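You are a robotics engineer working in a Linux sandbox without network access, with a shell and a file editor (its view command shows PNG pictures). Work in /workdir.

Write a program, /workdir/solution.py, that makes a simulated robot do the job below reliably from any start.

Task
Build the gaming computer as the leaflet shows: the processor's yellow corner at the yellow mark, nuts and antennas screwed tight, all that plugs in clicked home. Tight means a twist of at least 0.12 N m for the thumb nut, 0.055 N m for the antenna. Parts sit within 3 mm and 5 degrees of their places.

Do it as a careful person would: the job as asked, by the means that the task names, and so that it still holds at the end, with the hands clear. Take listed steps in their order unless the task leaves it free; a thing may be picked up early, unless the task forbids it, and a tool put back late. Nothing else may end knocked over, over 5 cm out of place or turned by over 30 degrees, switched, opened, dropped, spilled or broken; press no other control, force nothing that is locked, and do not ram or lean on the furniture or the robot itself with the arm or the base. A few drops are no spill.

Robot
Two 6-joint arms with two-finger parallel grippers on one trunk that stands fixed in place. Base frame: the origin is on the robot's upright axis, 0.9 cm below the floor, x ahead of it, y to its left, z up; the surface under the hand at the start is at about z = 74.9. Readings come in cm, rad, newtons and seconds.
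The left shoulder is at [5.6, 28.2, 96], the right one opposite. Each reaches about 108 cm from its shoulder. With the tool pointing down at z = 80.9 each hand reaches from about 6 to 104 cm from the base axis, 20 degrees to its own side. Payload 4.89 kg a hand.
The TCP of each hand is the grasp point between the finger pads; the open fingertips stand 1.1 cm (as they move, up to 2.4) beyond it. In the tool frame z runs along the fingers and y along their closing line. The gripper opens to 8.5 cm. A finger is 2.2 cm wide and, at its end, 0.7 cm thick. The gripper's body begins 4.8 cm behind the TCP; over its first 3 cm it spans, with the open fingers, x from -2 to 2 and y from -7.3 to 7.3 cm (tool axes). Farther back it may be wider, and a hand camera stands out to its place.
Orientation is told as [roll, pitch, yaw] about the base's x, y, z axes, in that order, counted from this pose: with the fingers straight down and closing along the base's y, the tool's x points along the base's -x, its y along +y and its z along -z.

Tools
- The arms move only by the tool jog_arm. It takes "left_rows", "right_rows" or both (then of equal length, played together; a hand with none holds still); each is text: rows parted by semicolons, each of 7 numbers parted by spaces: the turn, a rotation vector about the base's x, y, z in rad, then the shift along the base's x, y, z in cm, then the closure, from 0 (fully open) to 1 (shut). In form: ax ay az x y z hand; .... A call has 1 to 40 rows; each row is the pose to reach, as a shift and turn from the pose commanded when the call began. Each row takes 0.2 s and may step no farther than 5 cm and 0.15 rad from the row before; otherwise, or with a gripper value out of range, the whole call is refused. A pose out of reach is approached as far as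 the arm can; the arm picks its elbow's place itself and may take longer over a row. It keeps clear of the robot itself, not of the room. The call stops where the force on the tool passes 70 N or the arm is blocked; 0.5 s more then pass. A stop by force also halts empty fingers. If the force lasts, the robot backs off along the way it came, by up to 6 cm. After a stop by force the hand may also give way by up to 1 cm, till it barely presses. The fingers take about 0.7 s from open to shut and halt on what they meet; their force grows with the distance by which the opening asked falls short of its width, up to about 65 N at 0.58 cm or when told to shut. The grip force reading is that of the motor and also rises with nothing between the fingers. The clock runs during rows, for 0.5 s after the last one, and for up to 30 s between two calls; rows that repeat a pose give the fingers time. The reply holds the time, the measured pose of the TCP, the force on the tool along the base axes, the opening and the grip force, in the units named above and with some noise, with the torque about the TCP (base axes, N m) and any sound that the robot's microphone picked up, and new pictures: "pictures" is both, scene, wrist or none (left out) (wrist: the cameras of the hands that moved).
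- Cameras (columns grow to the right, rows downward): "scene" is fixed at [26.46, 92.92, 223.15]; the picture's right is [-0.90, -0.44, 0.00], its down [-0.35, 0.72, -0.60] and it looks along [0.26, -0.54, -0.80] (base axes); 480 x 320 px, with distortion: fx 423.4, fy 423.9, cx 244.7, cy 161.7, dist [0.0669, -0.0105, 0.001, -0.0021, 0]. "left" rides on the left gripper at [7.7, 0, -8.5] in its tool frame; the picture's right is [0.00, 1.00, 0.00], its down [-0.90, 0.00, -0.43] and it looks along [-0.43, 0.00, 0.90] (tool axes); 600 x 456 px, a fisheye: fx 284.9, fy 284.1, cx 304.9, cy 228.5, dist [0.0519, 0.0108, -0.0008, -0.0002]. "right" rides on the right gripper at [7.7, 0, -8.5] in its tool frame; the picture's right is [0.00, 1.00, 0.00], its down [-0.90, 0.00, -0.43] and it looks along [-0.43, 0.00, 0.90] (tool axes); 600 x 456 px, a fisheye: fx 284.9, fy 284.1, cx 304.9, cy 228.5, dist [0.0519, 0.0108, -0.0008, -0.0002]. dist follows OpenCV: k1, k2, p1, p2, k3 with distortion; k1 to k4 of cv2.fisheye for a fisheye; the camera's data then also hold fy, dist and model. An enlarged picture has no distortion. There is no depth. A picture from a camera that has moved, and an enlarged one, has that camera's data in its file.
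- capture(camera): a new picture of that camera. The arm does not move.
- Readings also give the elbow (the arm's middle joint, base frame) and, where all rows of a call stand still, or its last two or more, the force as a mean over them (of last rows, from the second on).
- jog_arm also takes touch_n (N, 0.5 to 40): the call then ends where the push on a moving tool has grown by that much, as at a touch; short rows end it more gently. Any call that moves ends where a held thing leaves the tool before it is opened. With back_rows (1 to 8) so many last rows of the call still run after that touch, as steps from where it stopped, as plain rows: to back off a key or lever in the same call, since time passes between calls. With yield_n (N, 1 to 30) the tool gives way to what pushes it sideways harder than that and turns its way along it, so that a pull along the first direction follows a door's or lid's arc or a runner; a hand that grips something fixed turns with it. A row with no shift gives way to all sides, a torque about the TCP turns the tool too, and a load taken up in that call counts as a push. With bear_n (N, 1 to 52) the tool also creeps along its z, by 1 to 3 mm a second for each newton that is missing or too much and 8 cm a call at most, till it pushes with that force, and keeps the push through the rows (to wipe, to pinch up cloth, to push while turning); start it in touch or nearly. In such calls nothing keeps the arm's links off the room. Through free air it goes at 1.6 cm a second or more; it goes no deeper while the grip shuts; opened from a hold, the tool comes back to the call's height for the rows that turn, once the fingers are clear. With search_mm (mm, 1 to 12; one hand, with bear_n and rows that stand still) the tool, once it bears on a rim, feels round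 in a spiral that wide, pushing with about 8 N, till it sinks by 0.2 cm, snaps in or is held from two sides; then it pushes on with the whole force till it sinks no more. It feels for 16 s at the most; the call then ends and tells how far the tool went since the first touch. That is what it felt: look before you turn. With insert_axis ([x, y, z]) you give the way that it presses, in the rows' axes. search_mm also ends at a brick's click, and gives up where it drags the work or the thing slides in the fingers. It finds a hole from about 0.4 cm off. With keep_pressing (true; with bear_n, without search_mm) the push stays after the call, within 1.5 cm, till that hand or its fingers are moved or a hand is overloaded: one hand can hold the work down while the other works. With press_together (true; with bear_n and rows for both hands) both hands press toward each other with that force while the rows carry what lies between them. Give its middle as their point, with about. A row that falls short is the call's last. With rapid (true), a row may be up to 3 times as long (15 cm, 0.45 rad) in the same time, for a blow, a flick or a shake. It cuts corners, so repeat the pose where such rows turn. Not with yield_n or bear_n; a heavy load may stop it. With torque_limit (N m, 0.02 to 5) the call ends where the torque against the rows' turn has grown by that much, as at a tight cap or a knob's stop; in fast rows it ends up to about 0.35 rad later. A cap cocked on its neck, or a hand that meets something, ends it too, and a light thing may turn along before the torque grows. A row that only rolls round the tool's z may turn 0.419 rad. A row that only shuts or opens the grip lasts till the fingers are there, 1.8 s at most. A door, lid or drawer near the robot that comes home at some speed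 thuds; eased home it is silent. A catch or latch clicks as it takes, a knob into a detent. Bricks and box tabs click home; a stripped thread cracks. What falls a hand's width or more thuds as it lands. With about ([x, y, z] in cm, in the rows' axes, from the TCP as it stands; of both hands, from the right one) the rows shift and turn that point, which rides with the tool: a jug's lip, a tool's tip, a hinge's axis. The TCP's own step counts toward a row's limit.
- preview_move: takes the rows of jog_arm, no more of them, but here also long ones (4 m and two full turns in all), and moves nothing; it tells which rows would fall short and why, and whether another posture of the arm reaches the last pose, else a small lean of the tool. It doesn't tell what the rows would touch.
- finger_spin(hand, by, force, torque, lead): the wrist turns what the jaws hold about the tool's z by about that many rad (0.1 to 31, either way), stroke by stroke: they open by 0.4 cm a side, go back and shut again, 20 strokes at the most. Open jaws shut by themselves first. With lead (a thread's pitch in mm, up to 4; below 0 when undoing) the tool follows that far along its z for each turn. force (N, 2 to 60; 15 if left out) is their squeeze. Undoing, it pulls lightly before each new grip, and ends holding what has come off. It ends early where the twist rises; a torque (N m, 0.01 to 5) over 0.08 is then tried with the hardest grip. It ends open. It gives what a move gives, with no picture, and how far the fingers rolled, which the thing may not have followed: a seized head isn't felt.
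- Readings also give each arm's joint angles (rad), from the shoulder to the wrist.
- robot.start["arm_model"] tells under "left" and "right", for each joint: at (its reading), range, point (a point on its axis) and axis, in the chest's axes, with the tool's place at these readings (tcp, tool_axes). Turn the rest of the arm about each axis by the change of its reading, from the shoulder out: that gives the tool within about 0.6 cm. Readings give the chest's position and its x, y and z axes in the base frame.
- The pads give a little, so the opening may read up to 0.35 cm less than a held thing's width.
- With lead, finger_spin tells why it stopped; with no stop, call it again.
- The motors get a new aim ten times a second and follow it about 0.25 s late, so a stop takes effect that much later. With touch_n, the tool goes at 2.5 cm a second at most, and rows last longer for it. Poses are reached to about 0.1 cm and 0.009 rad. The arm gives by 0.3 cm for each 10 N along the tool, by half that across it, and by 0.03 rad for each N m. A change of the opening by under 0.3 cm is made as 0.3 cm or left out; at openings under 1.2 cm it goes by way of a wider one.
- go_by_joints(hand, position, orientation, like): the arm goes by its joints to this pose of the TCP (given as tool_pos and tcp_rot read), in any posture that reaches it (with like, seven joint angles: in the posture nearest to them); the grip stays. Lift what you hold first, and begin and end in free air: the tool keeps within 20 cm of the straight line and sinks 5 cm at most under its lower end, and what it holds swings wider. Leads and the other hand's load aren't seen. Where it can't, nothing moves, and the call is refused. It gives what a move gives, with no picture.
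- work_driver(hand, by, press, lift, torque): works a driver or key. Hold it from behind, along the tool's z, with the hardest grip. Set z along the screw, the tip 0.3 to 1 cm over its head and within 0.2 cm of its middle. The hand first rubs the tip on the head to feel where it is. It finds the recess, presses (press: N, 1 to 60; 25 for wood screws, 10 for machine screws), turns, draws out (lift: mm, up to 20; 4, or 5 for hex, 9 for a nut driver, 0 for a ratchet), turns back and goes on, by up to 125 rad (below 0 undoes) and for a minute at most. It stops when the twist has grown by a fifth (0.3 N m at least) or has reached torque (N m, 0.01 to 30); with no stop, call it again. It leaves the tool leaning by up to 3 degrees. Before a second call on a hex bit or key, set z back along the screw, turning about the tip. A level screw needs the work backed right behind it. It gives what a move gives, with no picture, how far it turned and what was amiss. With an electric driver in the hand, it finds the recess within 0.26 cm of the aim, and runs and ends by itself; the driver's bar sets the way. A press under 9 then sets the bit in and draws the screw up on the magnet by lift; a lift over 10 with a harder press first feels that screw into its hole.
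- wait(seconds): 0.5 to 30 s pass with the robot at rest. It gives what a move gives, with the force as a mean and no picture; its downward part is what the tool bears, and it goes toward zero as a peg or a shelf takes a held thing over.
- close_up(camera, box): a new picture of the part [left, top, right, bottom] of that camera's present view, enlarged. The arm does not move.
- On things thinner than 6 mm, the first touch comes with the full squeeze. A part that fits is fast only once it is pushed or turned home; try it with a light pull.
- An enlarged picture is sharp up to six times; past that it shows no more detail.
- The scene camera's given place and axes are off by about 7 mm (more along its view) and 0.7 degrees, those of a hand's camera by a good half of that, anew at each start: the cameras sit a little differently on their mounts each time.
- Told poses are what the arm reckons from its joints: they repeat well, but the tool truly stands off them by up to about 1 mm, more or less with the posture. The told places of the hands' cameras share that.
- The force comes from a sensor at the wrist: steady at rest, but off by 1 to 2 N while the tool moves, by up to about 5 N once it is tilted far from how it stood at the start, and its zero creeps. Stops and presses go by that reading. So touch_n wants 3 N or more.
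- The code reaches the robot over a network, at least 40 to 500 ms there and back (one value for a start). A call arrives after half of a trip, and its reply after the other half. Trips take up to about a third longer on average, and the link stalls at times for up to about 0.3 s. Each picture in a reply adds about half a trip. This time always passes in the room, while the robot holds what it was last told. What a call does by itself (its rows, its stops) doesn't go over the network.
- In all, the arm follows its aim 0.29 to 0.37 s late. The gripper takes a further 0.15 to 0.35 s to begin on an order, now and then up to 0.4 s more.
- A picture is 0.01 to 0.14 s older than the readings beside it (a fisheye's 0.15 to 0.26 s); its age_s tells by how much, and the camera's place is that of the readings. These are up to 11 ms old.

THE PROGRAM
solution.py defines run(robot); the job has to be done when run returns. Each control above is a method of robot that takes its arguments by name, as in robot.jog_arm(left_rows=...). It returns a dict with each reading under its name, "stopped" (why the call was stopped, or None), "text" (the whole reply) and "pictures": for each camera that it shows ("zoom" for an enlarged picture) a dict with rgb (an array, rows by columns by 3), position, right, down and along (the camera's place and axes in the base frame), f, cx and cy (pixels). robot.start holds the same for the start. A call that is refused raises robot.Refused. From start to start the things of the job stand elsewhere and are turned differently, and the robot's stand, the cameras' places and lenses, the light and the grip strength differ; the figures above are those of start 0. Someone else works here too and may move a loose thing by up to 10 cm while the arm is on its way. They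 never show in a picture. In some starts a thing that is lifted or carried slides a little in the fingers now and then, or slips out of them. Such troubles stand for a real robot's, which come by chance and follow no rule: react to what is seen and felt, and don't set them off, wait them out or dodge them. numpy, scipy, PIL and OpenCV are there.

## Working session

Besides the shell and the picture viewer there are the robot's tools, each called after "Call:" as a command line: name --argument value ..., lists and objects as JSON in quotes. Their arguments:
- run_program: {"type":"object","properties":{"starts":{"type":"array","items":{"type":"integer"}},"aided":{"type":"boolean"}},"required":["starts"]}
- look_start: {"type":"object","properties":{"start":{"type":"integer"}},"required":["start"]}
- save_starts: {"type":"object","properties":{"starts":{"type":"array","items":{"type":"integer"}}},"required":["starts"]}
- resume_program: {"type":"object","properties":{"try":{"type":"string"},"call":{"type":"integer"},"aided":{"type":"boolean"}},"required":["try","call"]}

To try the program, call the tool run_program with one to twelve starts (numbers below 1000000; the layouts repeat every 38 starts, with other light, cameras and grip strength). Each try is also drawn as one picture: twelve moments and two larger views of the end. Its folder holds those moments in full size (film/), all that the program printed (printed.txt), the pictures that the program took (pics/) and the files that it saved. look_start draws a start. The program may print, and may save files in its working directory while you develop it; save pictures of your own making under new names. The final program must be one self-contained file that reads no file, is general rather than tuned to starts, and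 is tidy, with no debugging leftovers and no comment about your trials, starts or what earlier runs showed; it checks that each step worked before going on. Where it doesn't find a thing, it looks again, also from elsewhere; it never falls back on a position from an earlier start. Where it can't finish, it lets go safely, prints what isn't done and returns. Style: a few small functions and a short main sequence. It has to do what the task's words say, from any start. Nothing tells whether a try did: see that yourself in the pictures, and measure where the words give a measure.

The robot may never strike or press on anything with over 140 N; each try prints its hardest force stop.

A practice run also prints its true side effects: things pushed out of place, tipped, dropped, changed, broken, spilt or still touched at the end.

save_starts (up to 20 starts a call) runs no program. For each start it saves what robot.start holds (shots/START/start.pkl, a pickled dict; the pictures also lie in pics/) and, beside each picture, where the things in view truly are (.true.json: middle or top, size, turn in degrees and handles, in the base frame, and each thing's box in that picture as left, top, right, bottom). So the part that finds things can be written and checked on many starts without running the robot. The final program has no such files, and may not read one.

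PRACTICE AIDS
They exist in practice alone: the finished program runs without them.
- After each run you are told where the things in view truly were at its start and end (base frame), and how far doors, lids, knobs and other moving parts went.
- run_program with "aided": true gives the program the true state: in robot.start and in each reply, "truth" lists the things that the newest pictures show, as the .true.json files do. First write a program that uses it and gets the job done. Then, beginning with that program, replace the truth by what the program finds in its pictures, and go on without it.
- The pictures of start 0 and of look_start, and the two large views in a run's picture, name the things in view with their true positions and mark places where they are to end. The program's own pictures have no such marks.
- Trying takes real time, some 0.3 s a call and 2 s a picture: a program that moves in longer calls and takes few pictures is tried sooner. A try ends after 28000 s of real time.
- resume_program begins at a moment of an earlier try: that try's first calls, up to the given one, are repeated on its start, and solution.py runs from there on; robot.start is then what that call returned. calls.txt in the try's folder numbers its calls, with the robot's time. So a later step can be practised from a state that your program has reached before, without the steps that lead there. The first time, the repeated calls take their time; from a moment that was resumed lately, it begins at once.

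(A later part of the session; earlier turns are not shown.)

Call:
run_program --starts '[2280,2320,2360,2400,2441,2481,2521,2561,2602,2644,2685,2726]'

```text
start 2280: the program ran to its end; ended at 2196 s after 1172 calls; force stops 0; side effects: none; picture: runs/049_start2280/film.png
truly, at the start (base frame, cm): computer frame middle [77.7, 2.1, 77.2], turned -90.0 degrees; processor middle [71.6, 38.5, 76.4], turned -93.0 degrees; cooler middle [75.4, 26.9, 77.0], turned -92.0 degrees; thumb nut middle [77.4, 40.3, 77.5], turned -93.0 degrees; cooler fan middle [88.0, 29.7, 76.1], turned -92.0 degrees; antenna middle [90.4, 39.9, 79.6], turned -92.0 degrees; thumb nut middle [77.3, 35.9, 77.5], turned -92.0 degrees; cooler fan middle [87.7, 23.0, 76.1], turned -92.0 degrees; antenna middle [90.2, 35.4, 79.6], turned -93.0 degrees; small heat sink middle [83.8, 37.9, 76.1], turned -92.0 degrees; memory stick middle [76.6, -19.7, 77.3], turned -88.0 degrees; memory stick middle [76.7, -23.7, 77.3], turned -88.0 degrees; power module middle [71.0, -35.5, 77.0], turned -88.0 degrees; sound card middle [74.8, -35.4, 77.8], turned -88.0 degrees; graphics card middle [95.4, -20.2, 78.5], turned -104.0 degrees; purple drive middle [78.8, -34.7, 80.3], turned -88.0 degrees
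truly, at the end (base frame, cm): computer frame middle [77.6, 2.2, 77.2], turned -90.0 degrees; processor middle [81.2, 9.9, 77.4], turned -90.0 degrees; cooler middle [81.1, 10.0, 79.4], turned -90.0 degrees; thumb nut middle [81.2, 5.0, 80.5], turned 143.0 degrees; cooler fan middle [78.4, 10.0, 81.6], turned -90.0 degrees; antenna middle [75.7, 17.1, 82.8], turned 28.0 degrees; thumb nut middle [81.2, 14.9, 80.4], turned -73.0 degrees; cooler fan middle [83.9, 10.0, 81.6], turned -90.0 degrees; antenna middle [86.1, 17.1, 82.8], turned 24.0 degrees; small heat sink middle [72.7, 10.6, 77.9], turned -90.0 degrees; memory stick middle [80.2, 1.4, 78.9], turned -90.0 degrees; memory stick middle [80.2, -1.4, 78.9], turned -90.0 degrees; power module middle [71.8, 0.0, 78.6], turned -90.0 degrees; sound card middle [68.9, -0.4, 79.4], turned -90.0 degrees; graphics card middle [68.8, 10.5, 80.3], turned -90.0 degrees; purple drive middle [76.2, -9.4, 81.7], turned -90.0 degrees
Trying the orange drive again: it has slid in the fingers
The computer is built.

start 2320: the program ran to its end; ended at 2328 s after 1098 calls; force stops 0; side effects: none; picture: runs/049_start2320/film.png
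truly, at the start (base frame, cm): computer frame middle [78.0, -15.2, 75.8], turned 63.0 degrees; processor middle [74.3, 23.6, 75.0], turned -96.0 degrees; cooler middle [77.1, 12.6, 75.7], turned -96.0 degrees; thumb nut middle [79.8, 24.9, 76.1], turned -96.0 degrees; cooler fan middle [88.9, 14.3, 74.8], turned -96.0 degrees; antenna middle [91.8, 23.5, 78.1], turned -96.0 degrees; thumb nut middle [79.4, 20.7, 76.1], turned -96.0 degrees; cooler fan middle [88.2, 8.1, 74.8], turned -96.0 degrees; antenna middle [91.3, 19.4, 78.1], turned -96.0 degrees; small heat sink middle [85.6, 22.2, 74.8], turned -96.0 degrees; memory stick middle [75.5, -39.3, 75.9], turned -98.0 degrees; memory stick middle [75.0, -42.9, 75.9], turned -98.0 degrees; power module middle [68.1, -52.9, 75.7], turned -98.0 degrees; sound card middle [71.5, -53.4, 76.4], turned -98.0 degrees; graphics card middle [87.1, -47.6, 77.3], turned -98.0 degrees; purple drive middle [75.2, -53.4, 78.7], turned -98.0 degrees
truly, at the end (base frame, cm): computer frame middle [77.9, -15.2, 75.8], turned 63.0 degrees; processor middle [71.7, -20.0, 76.0], turned 63.0 degrees; cooler middle [71.7, -20.2, 77.9], turned 63.0 degrees; thumb nut middle [73.8, -15.9, 78.8], turned 133.0 degrees; cooler fan middle [74.0, -21.3, 79.9], turned 63.0 degrees; antenna middle [73.2, -28.3, 81.0], turned -139.0 degrees; thumb nut middle [69.6, -24.2, 78.8], turned 56.0 degrees; cooler fan middle [69.5, -19.0, 79.9], turned 62.0 degrees; antenna middle [64.6, -23.9, 81.0], turned 145.0 degrees; small heat sink middle [78.4, -24.3, 76.4], turned 63.0 degrees; memory stick middle [76.1, -13.4, 77.4], turned 63.0 degrees; memory stick middle [77.3, -11.1, 77.4], turned 63.0 degrees; power module middle [83.6, -15.8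, 77.1], turned 63.0 degrees; sound card middle [86.2, -16.7, 77.9], turned 63.0 degrees; graphics card middle [81.7, -25.8, 78.7], turned 62.0 degrees; purple drive middle [84.0, -6.2, 80.0], turned 63.0 degrees
The computer is built.

start 2360: the program ran to its end; ended at 2748 s after 1452 calls; force stops 0; side effects: none; picture: runs/049_start2360/film.png
truly, at the start (base frame, cm): computer frame middle [80.8, 4.0, 75.6], turned 5.0 degrees; processor middle [69.7, 40.4, 74.8], turned -86.0 degrees; cooler middle [74.5, 29.8, 75.5], turned -86.0 degrees; thumb nut middle [75.1, 42.7, 75.9], turned -86.0 degrees; cooler fan middle [86.1, 33.7, 74.5], turned -86.0 degrees; antenna middle [87.4, 43.5, 77.9], turned -86.0 degrees; thumb nut middle [75.3, 38.4, 75.9], turned -86.0 degrees; cooler fan middle [86.6, 27.3, 74.5], turned -86.0 degrees; antenna middle [87.7, 39.3, 77.9], turned -86.0 degrees; small heat sink middle [81.4, 41.0, 74.5], turned -86.0 degrees; memory stick middle [86.1, -17.8, 75.7], turned -90.0 degrees; memory stick middle [86.2, -21.6, 75.7], turned -90.0 degrees; power module middle [80.5, -32.7, 75.5], turned -90.0 degrees; sound card middle [84.1, -32.7, 76.2], turned -90.0 degrees; graphics card middle [107.9, -30.7, 74.5], turned 80.0 degrees; purple drive middle [87.9, -32.2, 78.5], turned -90.0 degrees
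truly, at the end (base frame, cm): computer frame middle [80.6, 4.1, 75.6], turned 5.0 degrees; processor middle [72.9, 6.8, 75.8], turned 5.0 degrees; cooler middle [72.8, 6.7, 77.7], turned 5.0 degrees; thumb nut middle [77.6, 7.2, 78.7], turned 54.0 degrees; cooler fan middle [73.0, 4.1, 79.8], turned 5.0 degrees; antenna middle [66.6, 0.9, 81.0], turned -125.0 degrees; thumb nut middle [68.2, 6.4, 78.7], turned -99.0 degrees; cooler fan middle [72.6, 9.3, 79.8], turned 5.0 degrees; antenna middle [65.7, 10.8, 81.0], turned -124.0 degrees; small heat sink middle [73.0, -1.4, 76.2], turned 5.0 degrees; memory stick middle [81.1, 6.6, 77.2], turned 5.0 degrees; memory stick middle [83.8, 6.9, 77.2], turned 5.0 degrees; power module middle [83.2, -1.2, 76.9], turned 5.0 degrees; sound card middle [83.8, -3.9, 77.7], turned 6.0 degrees; graphics card middle [73.5, -5.1, 78.6], turned 5.0 degrees; purple drive middle [91.7, 3.8, 79.9], turned 6.0 degrees
The computer is built.

start 2400: the program ran to its end; ended at 3056 s after 1177 calls; force stops 0; side effects: none; picture: runs/049_start2400/film.png
truly, at the start (base frame, cm): computer frame middle [87.7, 15.9, 75.6], turned -155.0 degrees; processor middle [72.6, 50.5, 74.8], turned -80.0 degrees; cooler middle [78.3, 40.5, 75.5], turned -80.0 degrees; thumb nut middle [77.6, 53.2, 75.9], turned -80.0 degrees; cooler fan middle [89.4, 45.5, 74.5], turned -80.0 degrees; antenna middle [89.7, 55.3, 77.9], turned -80.0 degrees; thumb nut middle [78.3, 49.1, 75.9], turned -80.0 degrees; cooler fan middle [90.5, 39.2, 74.5], turned -80.0 degrees; antenna middle [90.4, 51.1, 77.9], turned -80.0 degrees; small heat sink middle [84.0, 52.2, 74.5], turned -80.0 degrees; memory stick middle [88.4, -10.3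, 75.7], turned -74.0 degrees; memory stick middle [89.4, -13.9, 75.7], turned -74.0 degrees; power module middle [86.9, -26.0, 75.5], turned -74.0 degrees; sound card middle [90.4, -25.1, 76.2], turned -74.0 degrees; graphics card middle [106.0, -7.8, 75.3], turned -75.0 degrees; purple drive middle [93.9, -23.6, 78.5], turned -74.0 degrees
truly, at the end (base frame, cm): computer frame middle [87.2, 16.0, 75.6], turned -155.0 degrees; processor middle [95.2, 16.1, 75.8], turned -155.0 degrees; cooler middle [95.3, 16.2, 77.7], turned -155.0 degrees; thumb nut middle [91.0, 14.1, 78.7], turned 122.0 degrees; cooler fan middle [94.2, 18.6, 79.8], turned -155.0 degrees; antenna middle [89.7, 55.3, 77.9], turned -80.0 degrees; thumb nut middle [99.5, 18.1, 78.7], turned 32.0 degrees; cooler fan middle [96.4, 13.9, 79.8], turned -155.0 degrees; antenna middle [90.4, 51.1, 77.9], turned -80.0 degrees; small heat sink middle [92.4, 23.7, 76.2], turned -155.0 degrees; memory stick middle [87.6, 13.5, 77.2], turned -155.0 degrees; memory stick middle [85.2, 12.4, 77.2], turned -155.0 degrees; power module middle [83.0, 20.1, 77.0], turned -155.0 degrees; sound card middle [81.5, 22.4, 77.7], turned -155.0 degrees; graphics card middle [103.5, 1.0, 74.6], turned -74.0 degrees; purple drive middle [87.4, -29.4, 78.5], turned -73.0 degrees
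Trying the sound card again: it has slid in the fingers
Trying the graphics card again: the graphics card is not where it was
Trying the graphics card again: the graphics card is not where it was
Trying the graphics card again: the graphics card is not where it was
Trying the graphics card again: the graphics card is not where it was
Trying the graphics card again: it gave way under the fingertips
Trying the graphics card again: the graphics card is not where it was
Trying the graphics card again: the graphics card is not where it was
Trying the graphics card again: the graphics card is not where it was
Trying the graphics card again: the graphics card is not where it was
Trying the graphics card again: the graphics card is not where it was
Trying the graphics card again: the graphics card is not where it was
Trying the graphics card again: the graphics card is not where it was
Trying the graphics card again: the graphics card is not where it was
Stopped: the graphics card could not be mounted. Not done: graphics card, purple drive, orange drive, teal drive, flash key, first antenna, second antenna

start 2441: the program ran to its end; ended at 2442 s after 1121 calls; force stops 0; side effects: none; picture: runs/049_start2441/film.png
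truly, at the start (base frame, cm): computer frame middle [82.9, -2.4, 76.1], turned -3.0 degrees; processor middle [73.2, 38.4, 75.3], turned -92.0 degrees; cooler middle [77.1, 27.1, 76.0], turned -92.0 degrees; thumb nut middle [78.9, 40.2, 76.4], turned -92.0 degrees; cooler fan middle [89.3, 29.9, 75.0], turned -92.0 degrees; antenna middle [91.6, 39.8, 78.5], turned -92.0 degrees; thumb nut middle [78.8, 35.8, 76.4], turned -92.0 degrees; cooler fan middle [89.1, 23.3, 75.0], turned -92.0 degrees; antenna middle [91.5, 35.4, 78.5], turned -92.0 degrees; small heat sink middle [85.2, 37.9, 75.0], turned -92.0 degrees; memory stick middle [79.0, -19.3, 76.2], turned -88.0 degrees; memory stick middle [79.1, -23.2, 76.2], turned -88.0 degrees; power module middle [73.6, -34.8, 76.0], turned -88.0 degrees; sound card middle [77.3, -34.7, 76.8], turned -88.0 degrees; graphics card middle [97.7, -29.7, 77.4], turned -110.0 degrees; purple drive middle [81.2, -34.1, 79.1], turned -88.0 degrees
truly, at the end (base frame, cm): computer frame middle [82.4, -2.3, 76.1], turned -3.0 degrees; processor middle [75.1, 1.6, 76.3], turned -3.0 degrees; cooler middle [75.0, 1.5, 78.3], turned -4.0 degrees; thumb nut middle [79.9, 1.3, 79.3], turned -115.0 degrees; cooler fan middle [74.8, -1.1, 80.4], turned -4.0 degrees; antenna middle [67.7, -3.5, 81.6], turned 90.0 degrees; thumb nut middle [70.2, 1.9, 79.3], turned 140.0 degrees; cooler fan middle [75.1, 4.2, 80.4], turned -4.0 degrees; antenna middle [68.3, 6.8, 81.6], turned 90.0 degrees; small heat sink middle [73.9, -6.7, 76.8], turned -4.0 degrees; memory stick middle [83.4, 0.1, 77.7], turned -3.0 degrees; memory stick middle [86.1, 0.0, 77.7], turned -3.0 degrees; power module middle [84.3, -8.1, 77.5], turned -4.0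 degrees; sound card middle [84.5, -11.0, 78.3], turned -3.0 degrees; graphics card middle [73.9, -10.5, 79.2], turned -3.0 degrees; purple drive middle [93.7, -4.3, 80.5], turned -4.0 degrees
Trying the processor again: it slipped out of the fingers
Trying the processor again: it lies another way round
Trying the cooler again: it has slid in the fingers
Trying the first memory stick again: it has slid in the fingers
The computer is built.

start 2481: the program ran to its end; ended at 3024 s after 1665 calls; force stops 0; side effects: none; picture: runs/049_start2481/film.png
truly, at the start (base frame, cm): computer frame middle [78.0, -3.3, 75.8], turned 3.0 degrees; processor middle [67.0, 40.8, 75.0], turned -91.0 degrees; cooler middle [70.9, 29.7, 75.6], turned -91.0 degrees; thumb nut middle [72.5, 42.6, 76.1], turned -91.0 degrees; cooler fan middle [82.9, 32.6, 74.7], turned -91.0 degrees; antenna middle [85.0, 42.4, 78.1], turned -91.0 degrees; thumb nut middle [72.5, 38.3, 76.1], turned -91.0 degrees; cooler fan middle [82.8, 26.1, 74.7], turned -91.0 degrees; antenna middle [84.9, 38.0, 78.1], turned -91.0 degrees; small heat sink middle [78.7, 40.4, 74.7], turned -91.0 degrees; memory stick middle [74.3, -21.3, 75.9], turned -90.0 degrees; memory stick middle [74.3, -25.1, 75.9], turned -90.0 degrees; power module middle [68.7, -36.3, 75.6], turned -90.0 degrees; sound card middle [72.3, -36.3, 76.4], turned -90.0 degrees; graphics card middle [96.6, -29.4, 74.7], turned 95.0 degrees; purple drive middle [76.1, -35.8, 78.7], turned -90.0 degrees
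truly, at the end (base frame, cm): computer frame middle [77.7, -3.6, 75.8], turned 3.0 degrees; processor middle [70.1, -0.6, 76.0], turned 3.0 degrees; cooler middle [70.0, -0.7, 77.9], turned 3.0 degrees; thumb nut middle [74.9, -0.3, 78.9], turned 17.0 degrees; cooler fan middle [70.1, -3.3, 80.0], turned 3.0 degrees; antenna middle [63.5, -6.3, 81.2], turned 68.0 degrees; thumb nut middle [65.3, -0.9, 78.9], turned -150.0 degrees; cooler fan middle [69.8, 1.9, 80.0], turned 3.0 degrees; antenna middle [62.9, 3.7, 81.2], turned 68.0 degrees; small heat sink middle [69.9, -8.9, 76.4], turned 2.0 degrees; memory stick middle [78.4, -1.1, 77.4], turned 3.0 degrees; memory stick middle [81.0, -0.9, 77.4], turned 3.0 degrees; power module middle [80.2, -9.0, 77.1], turned 3.0 degrees; sound card middle [80.7, -11.8, 77.9], turned 3.0 degrees; graphics card middle [70.3, -12.6, 78.7], turned 3.0 degrees; purple drive middle [88.9, -4.3, 80.1], turned 3.0 degrees
Trying the graphics card again: it does not go into its seat
The computer is built.

start 2521: the program ran to its end; ended at 2568 s after 1414 calls; force stops 0; side effects: none; picture: runs/049_start2521/film.png
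truly, at the start (base frame, cm): computer frame middle [83.2, -11.9, 76.9], turned -82.0 degrees; processor middle [73.3, 30.7, 76.0], turned -97.0 degrees; cooler middle [76.1, 18.8, 76.7], turned -97.0 degrees; thumb nut middle [79.2, 32.0, 77.2], turned -97.0 degrees; cooler fan middle [88.8, 20.6, 75.7], turned -97.0 degrees; antenna middle [92.0, 30.4, 79.3], turned -97.0 degrees; thumb nut middle [78.7, 27.5, 77.2], turned -97.0 degrees; cooler fan middle [88.0, 13.9, 75.7], turned -97.0 degrees; antenna middle [91.5, 25.9, 79.3], turned -97.0 degrees; small heat sink middle [85.4, 29.0, 75.7], turned -97.0 degrees; memory stick middle [74.6, -34.9, 77.0], turned -89.0 degrees; memory stick middle [74.6, -38.9, 77.0], turned -89.0 degrees; power module middle [68.8, -50.6, 76.7], turned -89.0 degrees; sound card middle [72.6, -50.5, 77.5], turned -89.0 degrees; graphics card middle [100.5, -45.3, 75.8], turned -98.0 degrees; purple drive middle [76.5, -50.0, 79.9], turned -89.0 degrees
truly, at the end (base frame, cm): computer frame middle [83.0, -11.9, 76.9], turned -82.0 degrees; processor middle [85.5, -3.8, 77.1], turned -82.0 degrees; cooler middle [85.4, -3.7, 79.0], turned -82.0 degrees; thumb nut middle [86.2, -8.7, 80.1], turned 40.0 degrees; cooler fan middle [82.7, -4.1, 81.2], turned -82.0 degrees; antenna middle [79.0, 2.6, 82.5], turned 141.0 degrees; thumb nut middle [84.8, 1.2, 80.1], turned -131.0 degrees; cooler fan middle [88.1, -3.3, 81.2], turned -82.0 degrees; antenna middle [89.3, 4.0, 82.5], turned 110.0 degrees; small heat sink middle [77.0, -4.2, 77.5], turned -82.0 degrees; memory stick middle [85.7, -12.3, 78.5], turned -82.0 degrees; memory stick middle [86.1, -15.1, 78.5], turned -82.0 degrees; power module middle [77.6, -14.9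, 78.3], turned -82.0 degrees; sound card middle [74.8, -15.7, 79.0], turned -82.0 degrees; graphics card middle [73.1, -5.0, 80.0], turned -82.0 degrees; purple drive middle [83.3, -23.5, 81.3], turned -82.0 degrees
The computer is built.

start 2561: the program ran to its end; ended at 2339 s after 1143 calls; force stops 0; side effects: none; picture: runs/049_start2561/film.png
truly, at the start (base frame, cm): computer frame middle [82.6, 4.1, 75.4], turned -84.0 degrees; processor middle [69.0, 40.8, 74.6], turned -80.0 degrees; cooler middle [74.9, 30.8, 75.3], turned -80.0 degrees; thumb nut middle [74.1, 43.6, 75.7], turned -80.0 degrees; cooler fan middle [86.0, 35.9, 74.3], turned -80.0 degrees; antenna middle [86.2, 45.8, 77.7], turned -80.0 degrees; thumb nut middle [74.8, 39.4, 75.7], turned -80.0 degrees; cooler fan middle [87.1, 29.6, 74.3], turned -80.0 degrees; antenna middle [86.9, 41.6, 77.7], turned -80.0 degrees; small heat sink middle [80.5, 42.6, 74.3], turned -80.0 degrees; memory stick middle [80.2, -18.6, 75.5], turned -84.0 degrees; memory stick middle [80.6, -22.3, 75.5], turned -84.0 degrees; power module middle [76.1, -33.9, 75.3], turned -84.0 degrees; sound card middle [79.6, -33.6, 76.0], turned -84.0 degrees; graphics card middle [102.2, -24.6, 74.3], turned 96.0 degrees; purple drive middle [83.4, -32.7, 78.3], turned -84.0 degrees
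truly, at the end (base frame, cm): computer frame middle [82.4, 4.2, 75.4], turned -83.0 degrees; processor middle [84.9, 11.9, 75.6], turned -83.0 degrees; cooler middle [84.8, 12.0, 77.5], turned -83.0 degrees; thumb nut middle [85.5, 7.2, 78.5], turned -100.0 degrees; cooler fan middle [82.2, 11.7, 79.6], turned -83.0 degrees; antenna middle [78.8, 18.0, 80.7], turned 47.0 degrees; thumb nut middle [84.3, 16.6, 78.5], turned 110.0 degrees; cooler fan middle [87.4, 12.3, 79.6], turned -83.0 degrees; antenna middle [88.7, 19.2, 80.7], turned 46.0 degrees; small heat sink middle [76.7, 11.6, 76.0], turned -83.0 degrees; memory stick middle [84.9, 3.7, 77.0], turned -83.0 degrees; memory stick middle [85.3, 1.1, 77.0], turned -83.0 degrees; power module middle [77.2, 1.4, 76.7], turned -83.0 degrees; sound card middle [74.5, 0.7, 77.5], turned -83.0 degrees; graphics card middle [73.1, 10.9, 78.3], turned -83.0 degrees; purple drive middle [82.4, -6.9, 79.7], turned -83.0 degrees
The computer is built.

start 2602: the program ran to its end; ended at 3371 s after 1908 calls; force stops 0; side effects: none; picture: runs/049_start2602/film.png
truly, at the start (base frame, cm): computer frame middle [84.1, 1.2, 76.1], turned -141.0 degrees; processor middle [75.0, 39.7, 75.2], turned -88.0 degrees; cooler middle [79.9, 28.1, 75.9], turned -88.0 degrees; thumb nut middle [80.8, 42.0, 76.4], turned -88.0 degrees; cooler fan middle [92.6, 32.0, 74.9], turned -88.0 degrees; antenna middle [94.2, 42.6, 78.6], turned -88.0 degrees; thumb nut middle [81.0, 37.4, 76.4], turned -88.0 degrees; cooler fan middle [92.9, 25.0, 74.9], turned -88.0 degrees; antenna middle [94.4, 38.0, 78.6], turned -88.0 degrees; small heat sink middle [87.6, 40.0, 74.9], turned -88.0 degrees; memory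 stick middle [82.5, -23.2, 76.2], turned -88.0 degrees; memory stick middle [82.7, -27.3, 76.2], turned -88.0 degrees; power module middle [77.0, -39.5, 75.9], turned -88.0 degrees; sound card middle [80.9, -39.4, 76.8], turned -88.0 degrees; graphics card middle [96.9, -30.0, 77.7], turned -88.0 degrees; purple drive middle [85.0, -38.7, 79.3], turned -88.0 degrees
truly, at the end (base frame, cm): computer frame middle [83.3, 3.3, 76.1], turned -145.0 degrees; processor middle [91.9, 4.9, 76.3], turned -145.0 degrees; cooler middle [92.0, 5.0, 78.4], turned -145.0 degrees; thumb nut middle [87.8, 2.0, 79.4], turned 89.0 degrees; cooler fan middle [90.4, 7.3, 80.6], turned -146.0 degrees; antenna middle [94.8, 13.8, 81.9], turned -2.0 degrees; thumb nut middle [96.2, 7.8, 79.4], turned -109.0 degrees; cooler fan middle [93.6, 2.7, 80.6], turned -145.0 degrees; antenna middle [100.9, 5.0, 81.9], turned -1.0 degrees; small heat sink middle [87.5, 12.6, 76.8], turned -146.0 degrees; memory stick middle [84.1, 0.7, 77.8], turned -145.0 degrees; memory stick middle [81.8, -0.9, 77.8], turned -145.0 degrees; power module middle [78.0, 7.0, 77.5], turned -145.0 degrees; sound card middle [76.0, 9.2, 78.4], turned -145.0 degrees; graphics card middle [85.1, 15.7, 79.3], turned -145.0 degrees; purple drive middle [72.7, -2.3, 80.7], turned -145.0 degrees
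Trying the first memory stick again: it does not go into its seat
Trying the first memory stick again: it does not go into its seat
Trying the first memory stick again: it does not go into its seat
Trying the first memory stick again: it does not go into its seat
Trying the first memory stick again: it does not go into its seat
Trying the second memory stick again: it does not go into its seat
Trying the second memory stick again: it does not go into its seat
Trying the second memory stick again: it does not go into its seat
Trying the second memory stick again: it does not go into its seat
Trying the graphics card again: it does not go into its seat
Trying the second antenna again: the second antenna is not where it was
The computer is built.

start 2644: the program ran to its end; ended at 2621 s after 1402 calls; force stops 0; side effects: none; picture: runs/049_start2644/film.png
truly, at the start (base frame, cm): computer frame middle [76.6, 8.9, 77.0], turned -70.0 degrees; processor middle [63.3, 44.8, 76.1], turned -76.0 degrees; cooler middle [70.0, 35.0, 76.8], turned -76.0 degrees; thumb nut middle [68.3, 48.0, 77.2], turned -76.0 degrees; cooler fan middle [80.9, 41.0, 75.8], turned -76.0 degrees; antenna middle [80.4, 51.0, 79.3], turned -76.0 degrees; thumb nut middle [69.3, 43.8, 77.2], turned -76.0 degrees; cooler fan middle [82.5, 34.7, 75.8], turned -76.0 degrees; antenna middle [81.4, 46.8, 79.3], turned -76.0 degrees; small heat sink middle [74.8, 47.4, 75.8], turned -76.0 degrees; memory stick middle [81.2, -15.7, 77.0], turned -64.0 degrees; memory stick middle [82.8, -19.2, 77.0], turned -64.0 degrees; power module middle [82.6, -31.8, 76.8], turned -64.0 degrees; sound card middle [85.8, -30.2, 77.6], turned -64.0 degrees; graphics card middle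 [104.8, -11.7, 75.9], turned -49.0 degrees; purple drive middle [89.1, -28.1, 79.9], turned -64.0 degrees
truly, at the end (base frame, cm): computer frame middle [76.5, 9.0, 77.0], turned -70.0 degrees; processor middle [77.1, 17.2, 77.2], turned -70.0 degrees; cooler middle [77.0, 17.2, 79.1], turned -70.0 degrees; thumb nut middle [78.8, 12.8, 80.1], turned -157.0 degrees; cooler fan middle [74.5, 16.3, 81.2], turned -70.0 degrees; antenna middle [69.7, 21.9, 82.4], turned -131.0 degrees; thumb nut middle [75.5, 21.8, 80.1], turned 102.0 degrees; cooler fan middle [79.5, 18.2, 81.2], turned -70.0 degrees; antenna middle [79.1, 25.4, 82.4], turned -131.0 degrees; small heat sink middle [69.1, 15.0, 77.6], turned -70.0 degrees; memory stick middle [79.1, 9.2, 78.5], turned -70.0 degrees; memory stick middle [80.0, 6.6, 78.5], turned -70.0 degrees; power module middle [72.0, 5.1, 78.3], turned -69.0 degrees; sound card middle [69.5, 3.8, 79.1], turned -70.0 degrees; graphics card middle [65.7, 13.5, 79.9], turned -70.0 degrees; purple drive middle [79.1, -1.9, 81.3], turned -69.0 degrees
The computer is built.

start 2685: the program ran to its end; ended at 3038 s after 1376 calls; force stops 0; side effects: none; picture: runs/049_start2685/film.png
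truly, at the start (base frame, cm): computer frame middle [82.0, -16.1, 76.3], turned 77.0 degrees; processor middle [78.2, 25.9, 75.4], turned -102.0 degrees; cooler middle [80.0, 13.2, 76.1], turned -102.0 degrees; thumb nut middle [84.5, 26.7, 76.6], turned -102.0 degrees; cooler fan middle [93.6, 13.8, 75.0], turned -102.0 degrees; antenna middle [97.9, 23.8, 78.8], turned -102.0 degrees; thumb nut middle [83.5, 22.1, 76.6], turned -102.0 degrees; cooler fan middle [92.1, 6.8, 75.0], turned -102.0 degrees; antenna middle [96.9, 19.2, 78.8], turned -102.0 degrees; small heat sink middle [90.7, 23.0, 75.0], turned -102.0 degrees; memory stick middle [70.1, -35.4, 76.4], turned -102.0 degrees; memory stick middle [69.2, -39.5, 76.4], turned -102.0 degrees; power module middle [60.5, -50.2, 76.1], turned -102.0 degrees; sound card middle [64.3, -51.0, 76.9], turned -102.0 degrees; graphics card middle [86.6, -53.9, 77.6], turned -85.0 degrees; purple drive middle [68.6, -51.4, 79.5], turned -102.0 degrees
truly, at the end (base frame, cm): computer frame middle [81.8, -16.0, 76.3], turned 76.0 degrees; cooler middle [76.3, -23.1, 78.6], turned 76.0 degrees; thumb nut middle [77.5, -17.9, 79.7], turned 151.0 degrees; cooler fan middle [79.1, -23.8, 80.9], turned -104.0 degrees; antenna middle [80.1, -31.8, 82.2], turned -56.0 degrees; thumb nut middle [74.9, -28.1, 79.6], turned -5.0 degrees; cooler fan middle [73.5, -22.4, 80.9], turned 76.0 degrees; antenna middle [69.4, -29.1, 82.2], turned -101.0 degrees; small heat sink middle [84.8, -25.9, 76.9], turned 76.0 degrees; memory stick middle [79.4, -14.5, 78.0], turned 76.0 degrees; memory stick middle [80.1, -11.7, 78.0], turned 76.0 degrees; power module middle [88.3, -15.2, 77.7], turned 76.0 degrees; sound card middle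 [91.3, -15.5, 78.6], turned 76.0 degrees; graphics card middle [88.8, -26.7, 79.5], turned 76.0 degrees; purple drive middle [86.2, -4.5, 81.0], turned 76.0 degrees; teal drive middle [89.6, -5.4, 81.0], turned 76.0 degrees
Trying the graphics card again: it does not go into its seat
The computer is built.

start 2726: the program ran to its end; ended at 2511 s after 1186 calls; force stops 0; side effects: none; picture: runs/049_start2726/film.png
truly, at the start (base frame, cm): computer frame middle [79.9, 11.0, 75.5], turned -76.0 degrees; processor middle [60.9, 48.4, 74.6], turned -76.0 degrees; cooler middle [67.9, 38.3, 75.3], turned -76.0 degrees; thumb nut middle [66.1, 51.8, 75.8], turned -76.0 degrees; cooler fan middle [79.3, 44.5, 74.3], turned -76.0 degrees; antenna middle [78.8, 55.0, 78.0], turned -76.0 degrees; thumb nut middle [67.2, 47.4, 75.8], turned -76.0 degrees; cooler fan middle [81.0, 37.9, 74.3], turned -76.0 degrees; antenna middle [79.9, 50.6, 78.0], turned -76.0 degrees; small heat sink middle [73.0, 51.2, 74.3], turned -76.0 degrees; memory stick middle [77.4, -12.5, 75.6], turned -80.0 degrees; memory stick middle [78.1, -16.5, 75.6], turned -80.0 degrees; power module middle [74.3, -29.1, 75.3], turned -80.0 degrees; sound card middle [78.0, -28.4, 76.1], turned -80.0 degrees; graphics card middle [103.1, -21.3, 74.4], turned 101.0 degrees; purple drive middle [81.9, -27.2, 78.6], turned -80.0 degrees
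truly, at the end (base frame, cm): computer frame middle [79.8, 10.9, 75.5], turned -75.0 degrees; processor middle [81.3, 19.4, 75.7], turned -75.0 degrees; cooler middle [81.2, 19.5, 77.7], turned -76.0 degrees; thumb nut middle [82.6, 14.6, 78.8], turned 178.0 degrees; cooler fan middle [78.5, 18.8, 79.9], turned -76.0 degrees; antenna middle [74.1, 25.0, 81.2], turned 109.0 degrees; thumb nut middle [80.1, 24.3, 78.7], turned 34.0 degrees; cooler fan middle [83.9, 20.2, 79.9], turned -75.0 degrees; antenna middle [84.3, 27.7, 81.2], turned 108.0 degrees; small heat sink middle [72.8, 17.9, 76.2], turned -76.0 degrees; memory stick middle [82.5, 10.8, 77.2], turned -76.0 degrees; memory stick middle [83.2, 8.1, 77.2], turned -75.0 degrees; power module middle [74.7, 7.3, 76.9], turned -76.0 degrees; sound card middle [72.0, 6.2, 77.7], turned -76.0 degrees; graphics card middle [69.0, 16.8, 78.6], turned -75.0 degrees; purple drive middle [81.3, -0.7, 80.0], turned -76.0 degrees
The computer is built.
```

```bash
cd /workdir && ls runs/049_start2400 runs/049_start2400/film && ls runs/049_start2400/pics | wc -l && ls runs/049_start2400/pics | tail -30; tail -5 runs/049_start2400/calls.txt | cut -c1-300; wc -l src/*; cat /tmp/fin.py
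```

```text
runs/049_start2400:
calls.txt
film
film.png
pics
printed.txt
solution.py

runs/049_start2400/film:
00_0s.png
01_89s.png
02_147s.png
03_302s.png
04_461s.png
05_788s.png
06_973s.png
07_1333s.png
08_1650s.png
09_2266s.png
10_2708s.png
11_3056s.png
418
949_zoom.json
949_zoom.png
951_zoom.json
951_zoom.png
960_zoom.json
960_zoom.png
962_zoom.json
962_zoom.png
964_zoom.json
964_zoom.png
966_zoom.json
966_zoom.png
968_zoom.json
968_zoom.png
971_zoom.json
971_zoom.png
979_zoom.json
979_zoom.png
982_zoom.json
982_zoom.png
984_zoom.json
984_zoom.png
986_zoom.json
986_zoom.png
988_zoom.json
988_zoom.png
990_zoom.json
990_zoom.png
998_zoom.json
998_zoom.png
1173 3045.1 s jog_arm
1174 3047.1 s jog_arm
1175 3048.7 s jog_arm
1176 3048.7 s close_up
1177 3055.5 s jog_arm
   140 src/a_geom.py
   249 src/b_shapes.py
   176 src/c_arm.py
    56 src/d_world.py
   101 src/e_plan.py
   234 src/f_vision.py
   124 src/g_bench.py
   143 src/h_survey.py
   299 src/h_track.py
   208 src/i_moves.py
   336 src/j_skills.py
    75 src/k_main.py
  2141 total
import cv2,glob,numpy as np,sys,json
ims=[]
for d in sorted(glob.glob('runs/%s_start*'%sys.argv[1])):
    f=sorted(glob.glob(d+'/film/*.png'))[-1]; im=cv2.imread(f)
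    c=json.load(open(d+'/pics/000_scene.json')); c=c.get('camera',c) if isinstance(c.get('camera',c),dict) else c
    p=np.array([83,3,77])-np.array(c['position']); z=p@np.array(c['along']); k=im.shape[1]/480
    u,v=k*(c['cx']+c['f']*(p@np.array(c['right']))/z),k*(c['cy']+c['f']*(p@np.array(c['down']))/z)
    r=k*c['f']*30/z; M=np.array([[200/r,0,200-200/r*u],[0,200/r,180-200/r*v]])
    o=cv2.warpAffine(im,M,(400,360),flags=cv2.INTER_CUBIC); cv2.putText(o,d.split('start')[1],(4,18),0,.7,(0,255,255),2); ims.append(o)
print(im.shape)
while len(ims)%4: ims.append(ims[0]*0)
cv2.imwrite('dev/m.png',np.vstack([np.hstack(ims[i:i+4]) for i in range(0,len(ims),4)]))
```

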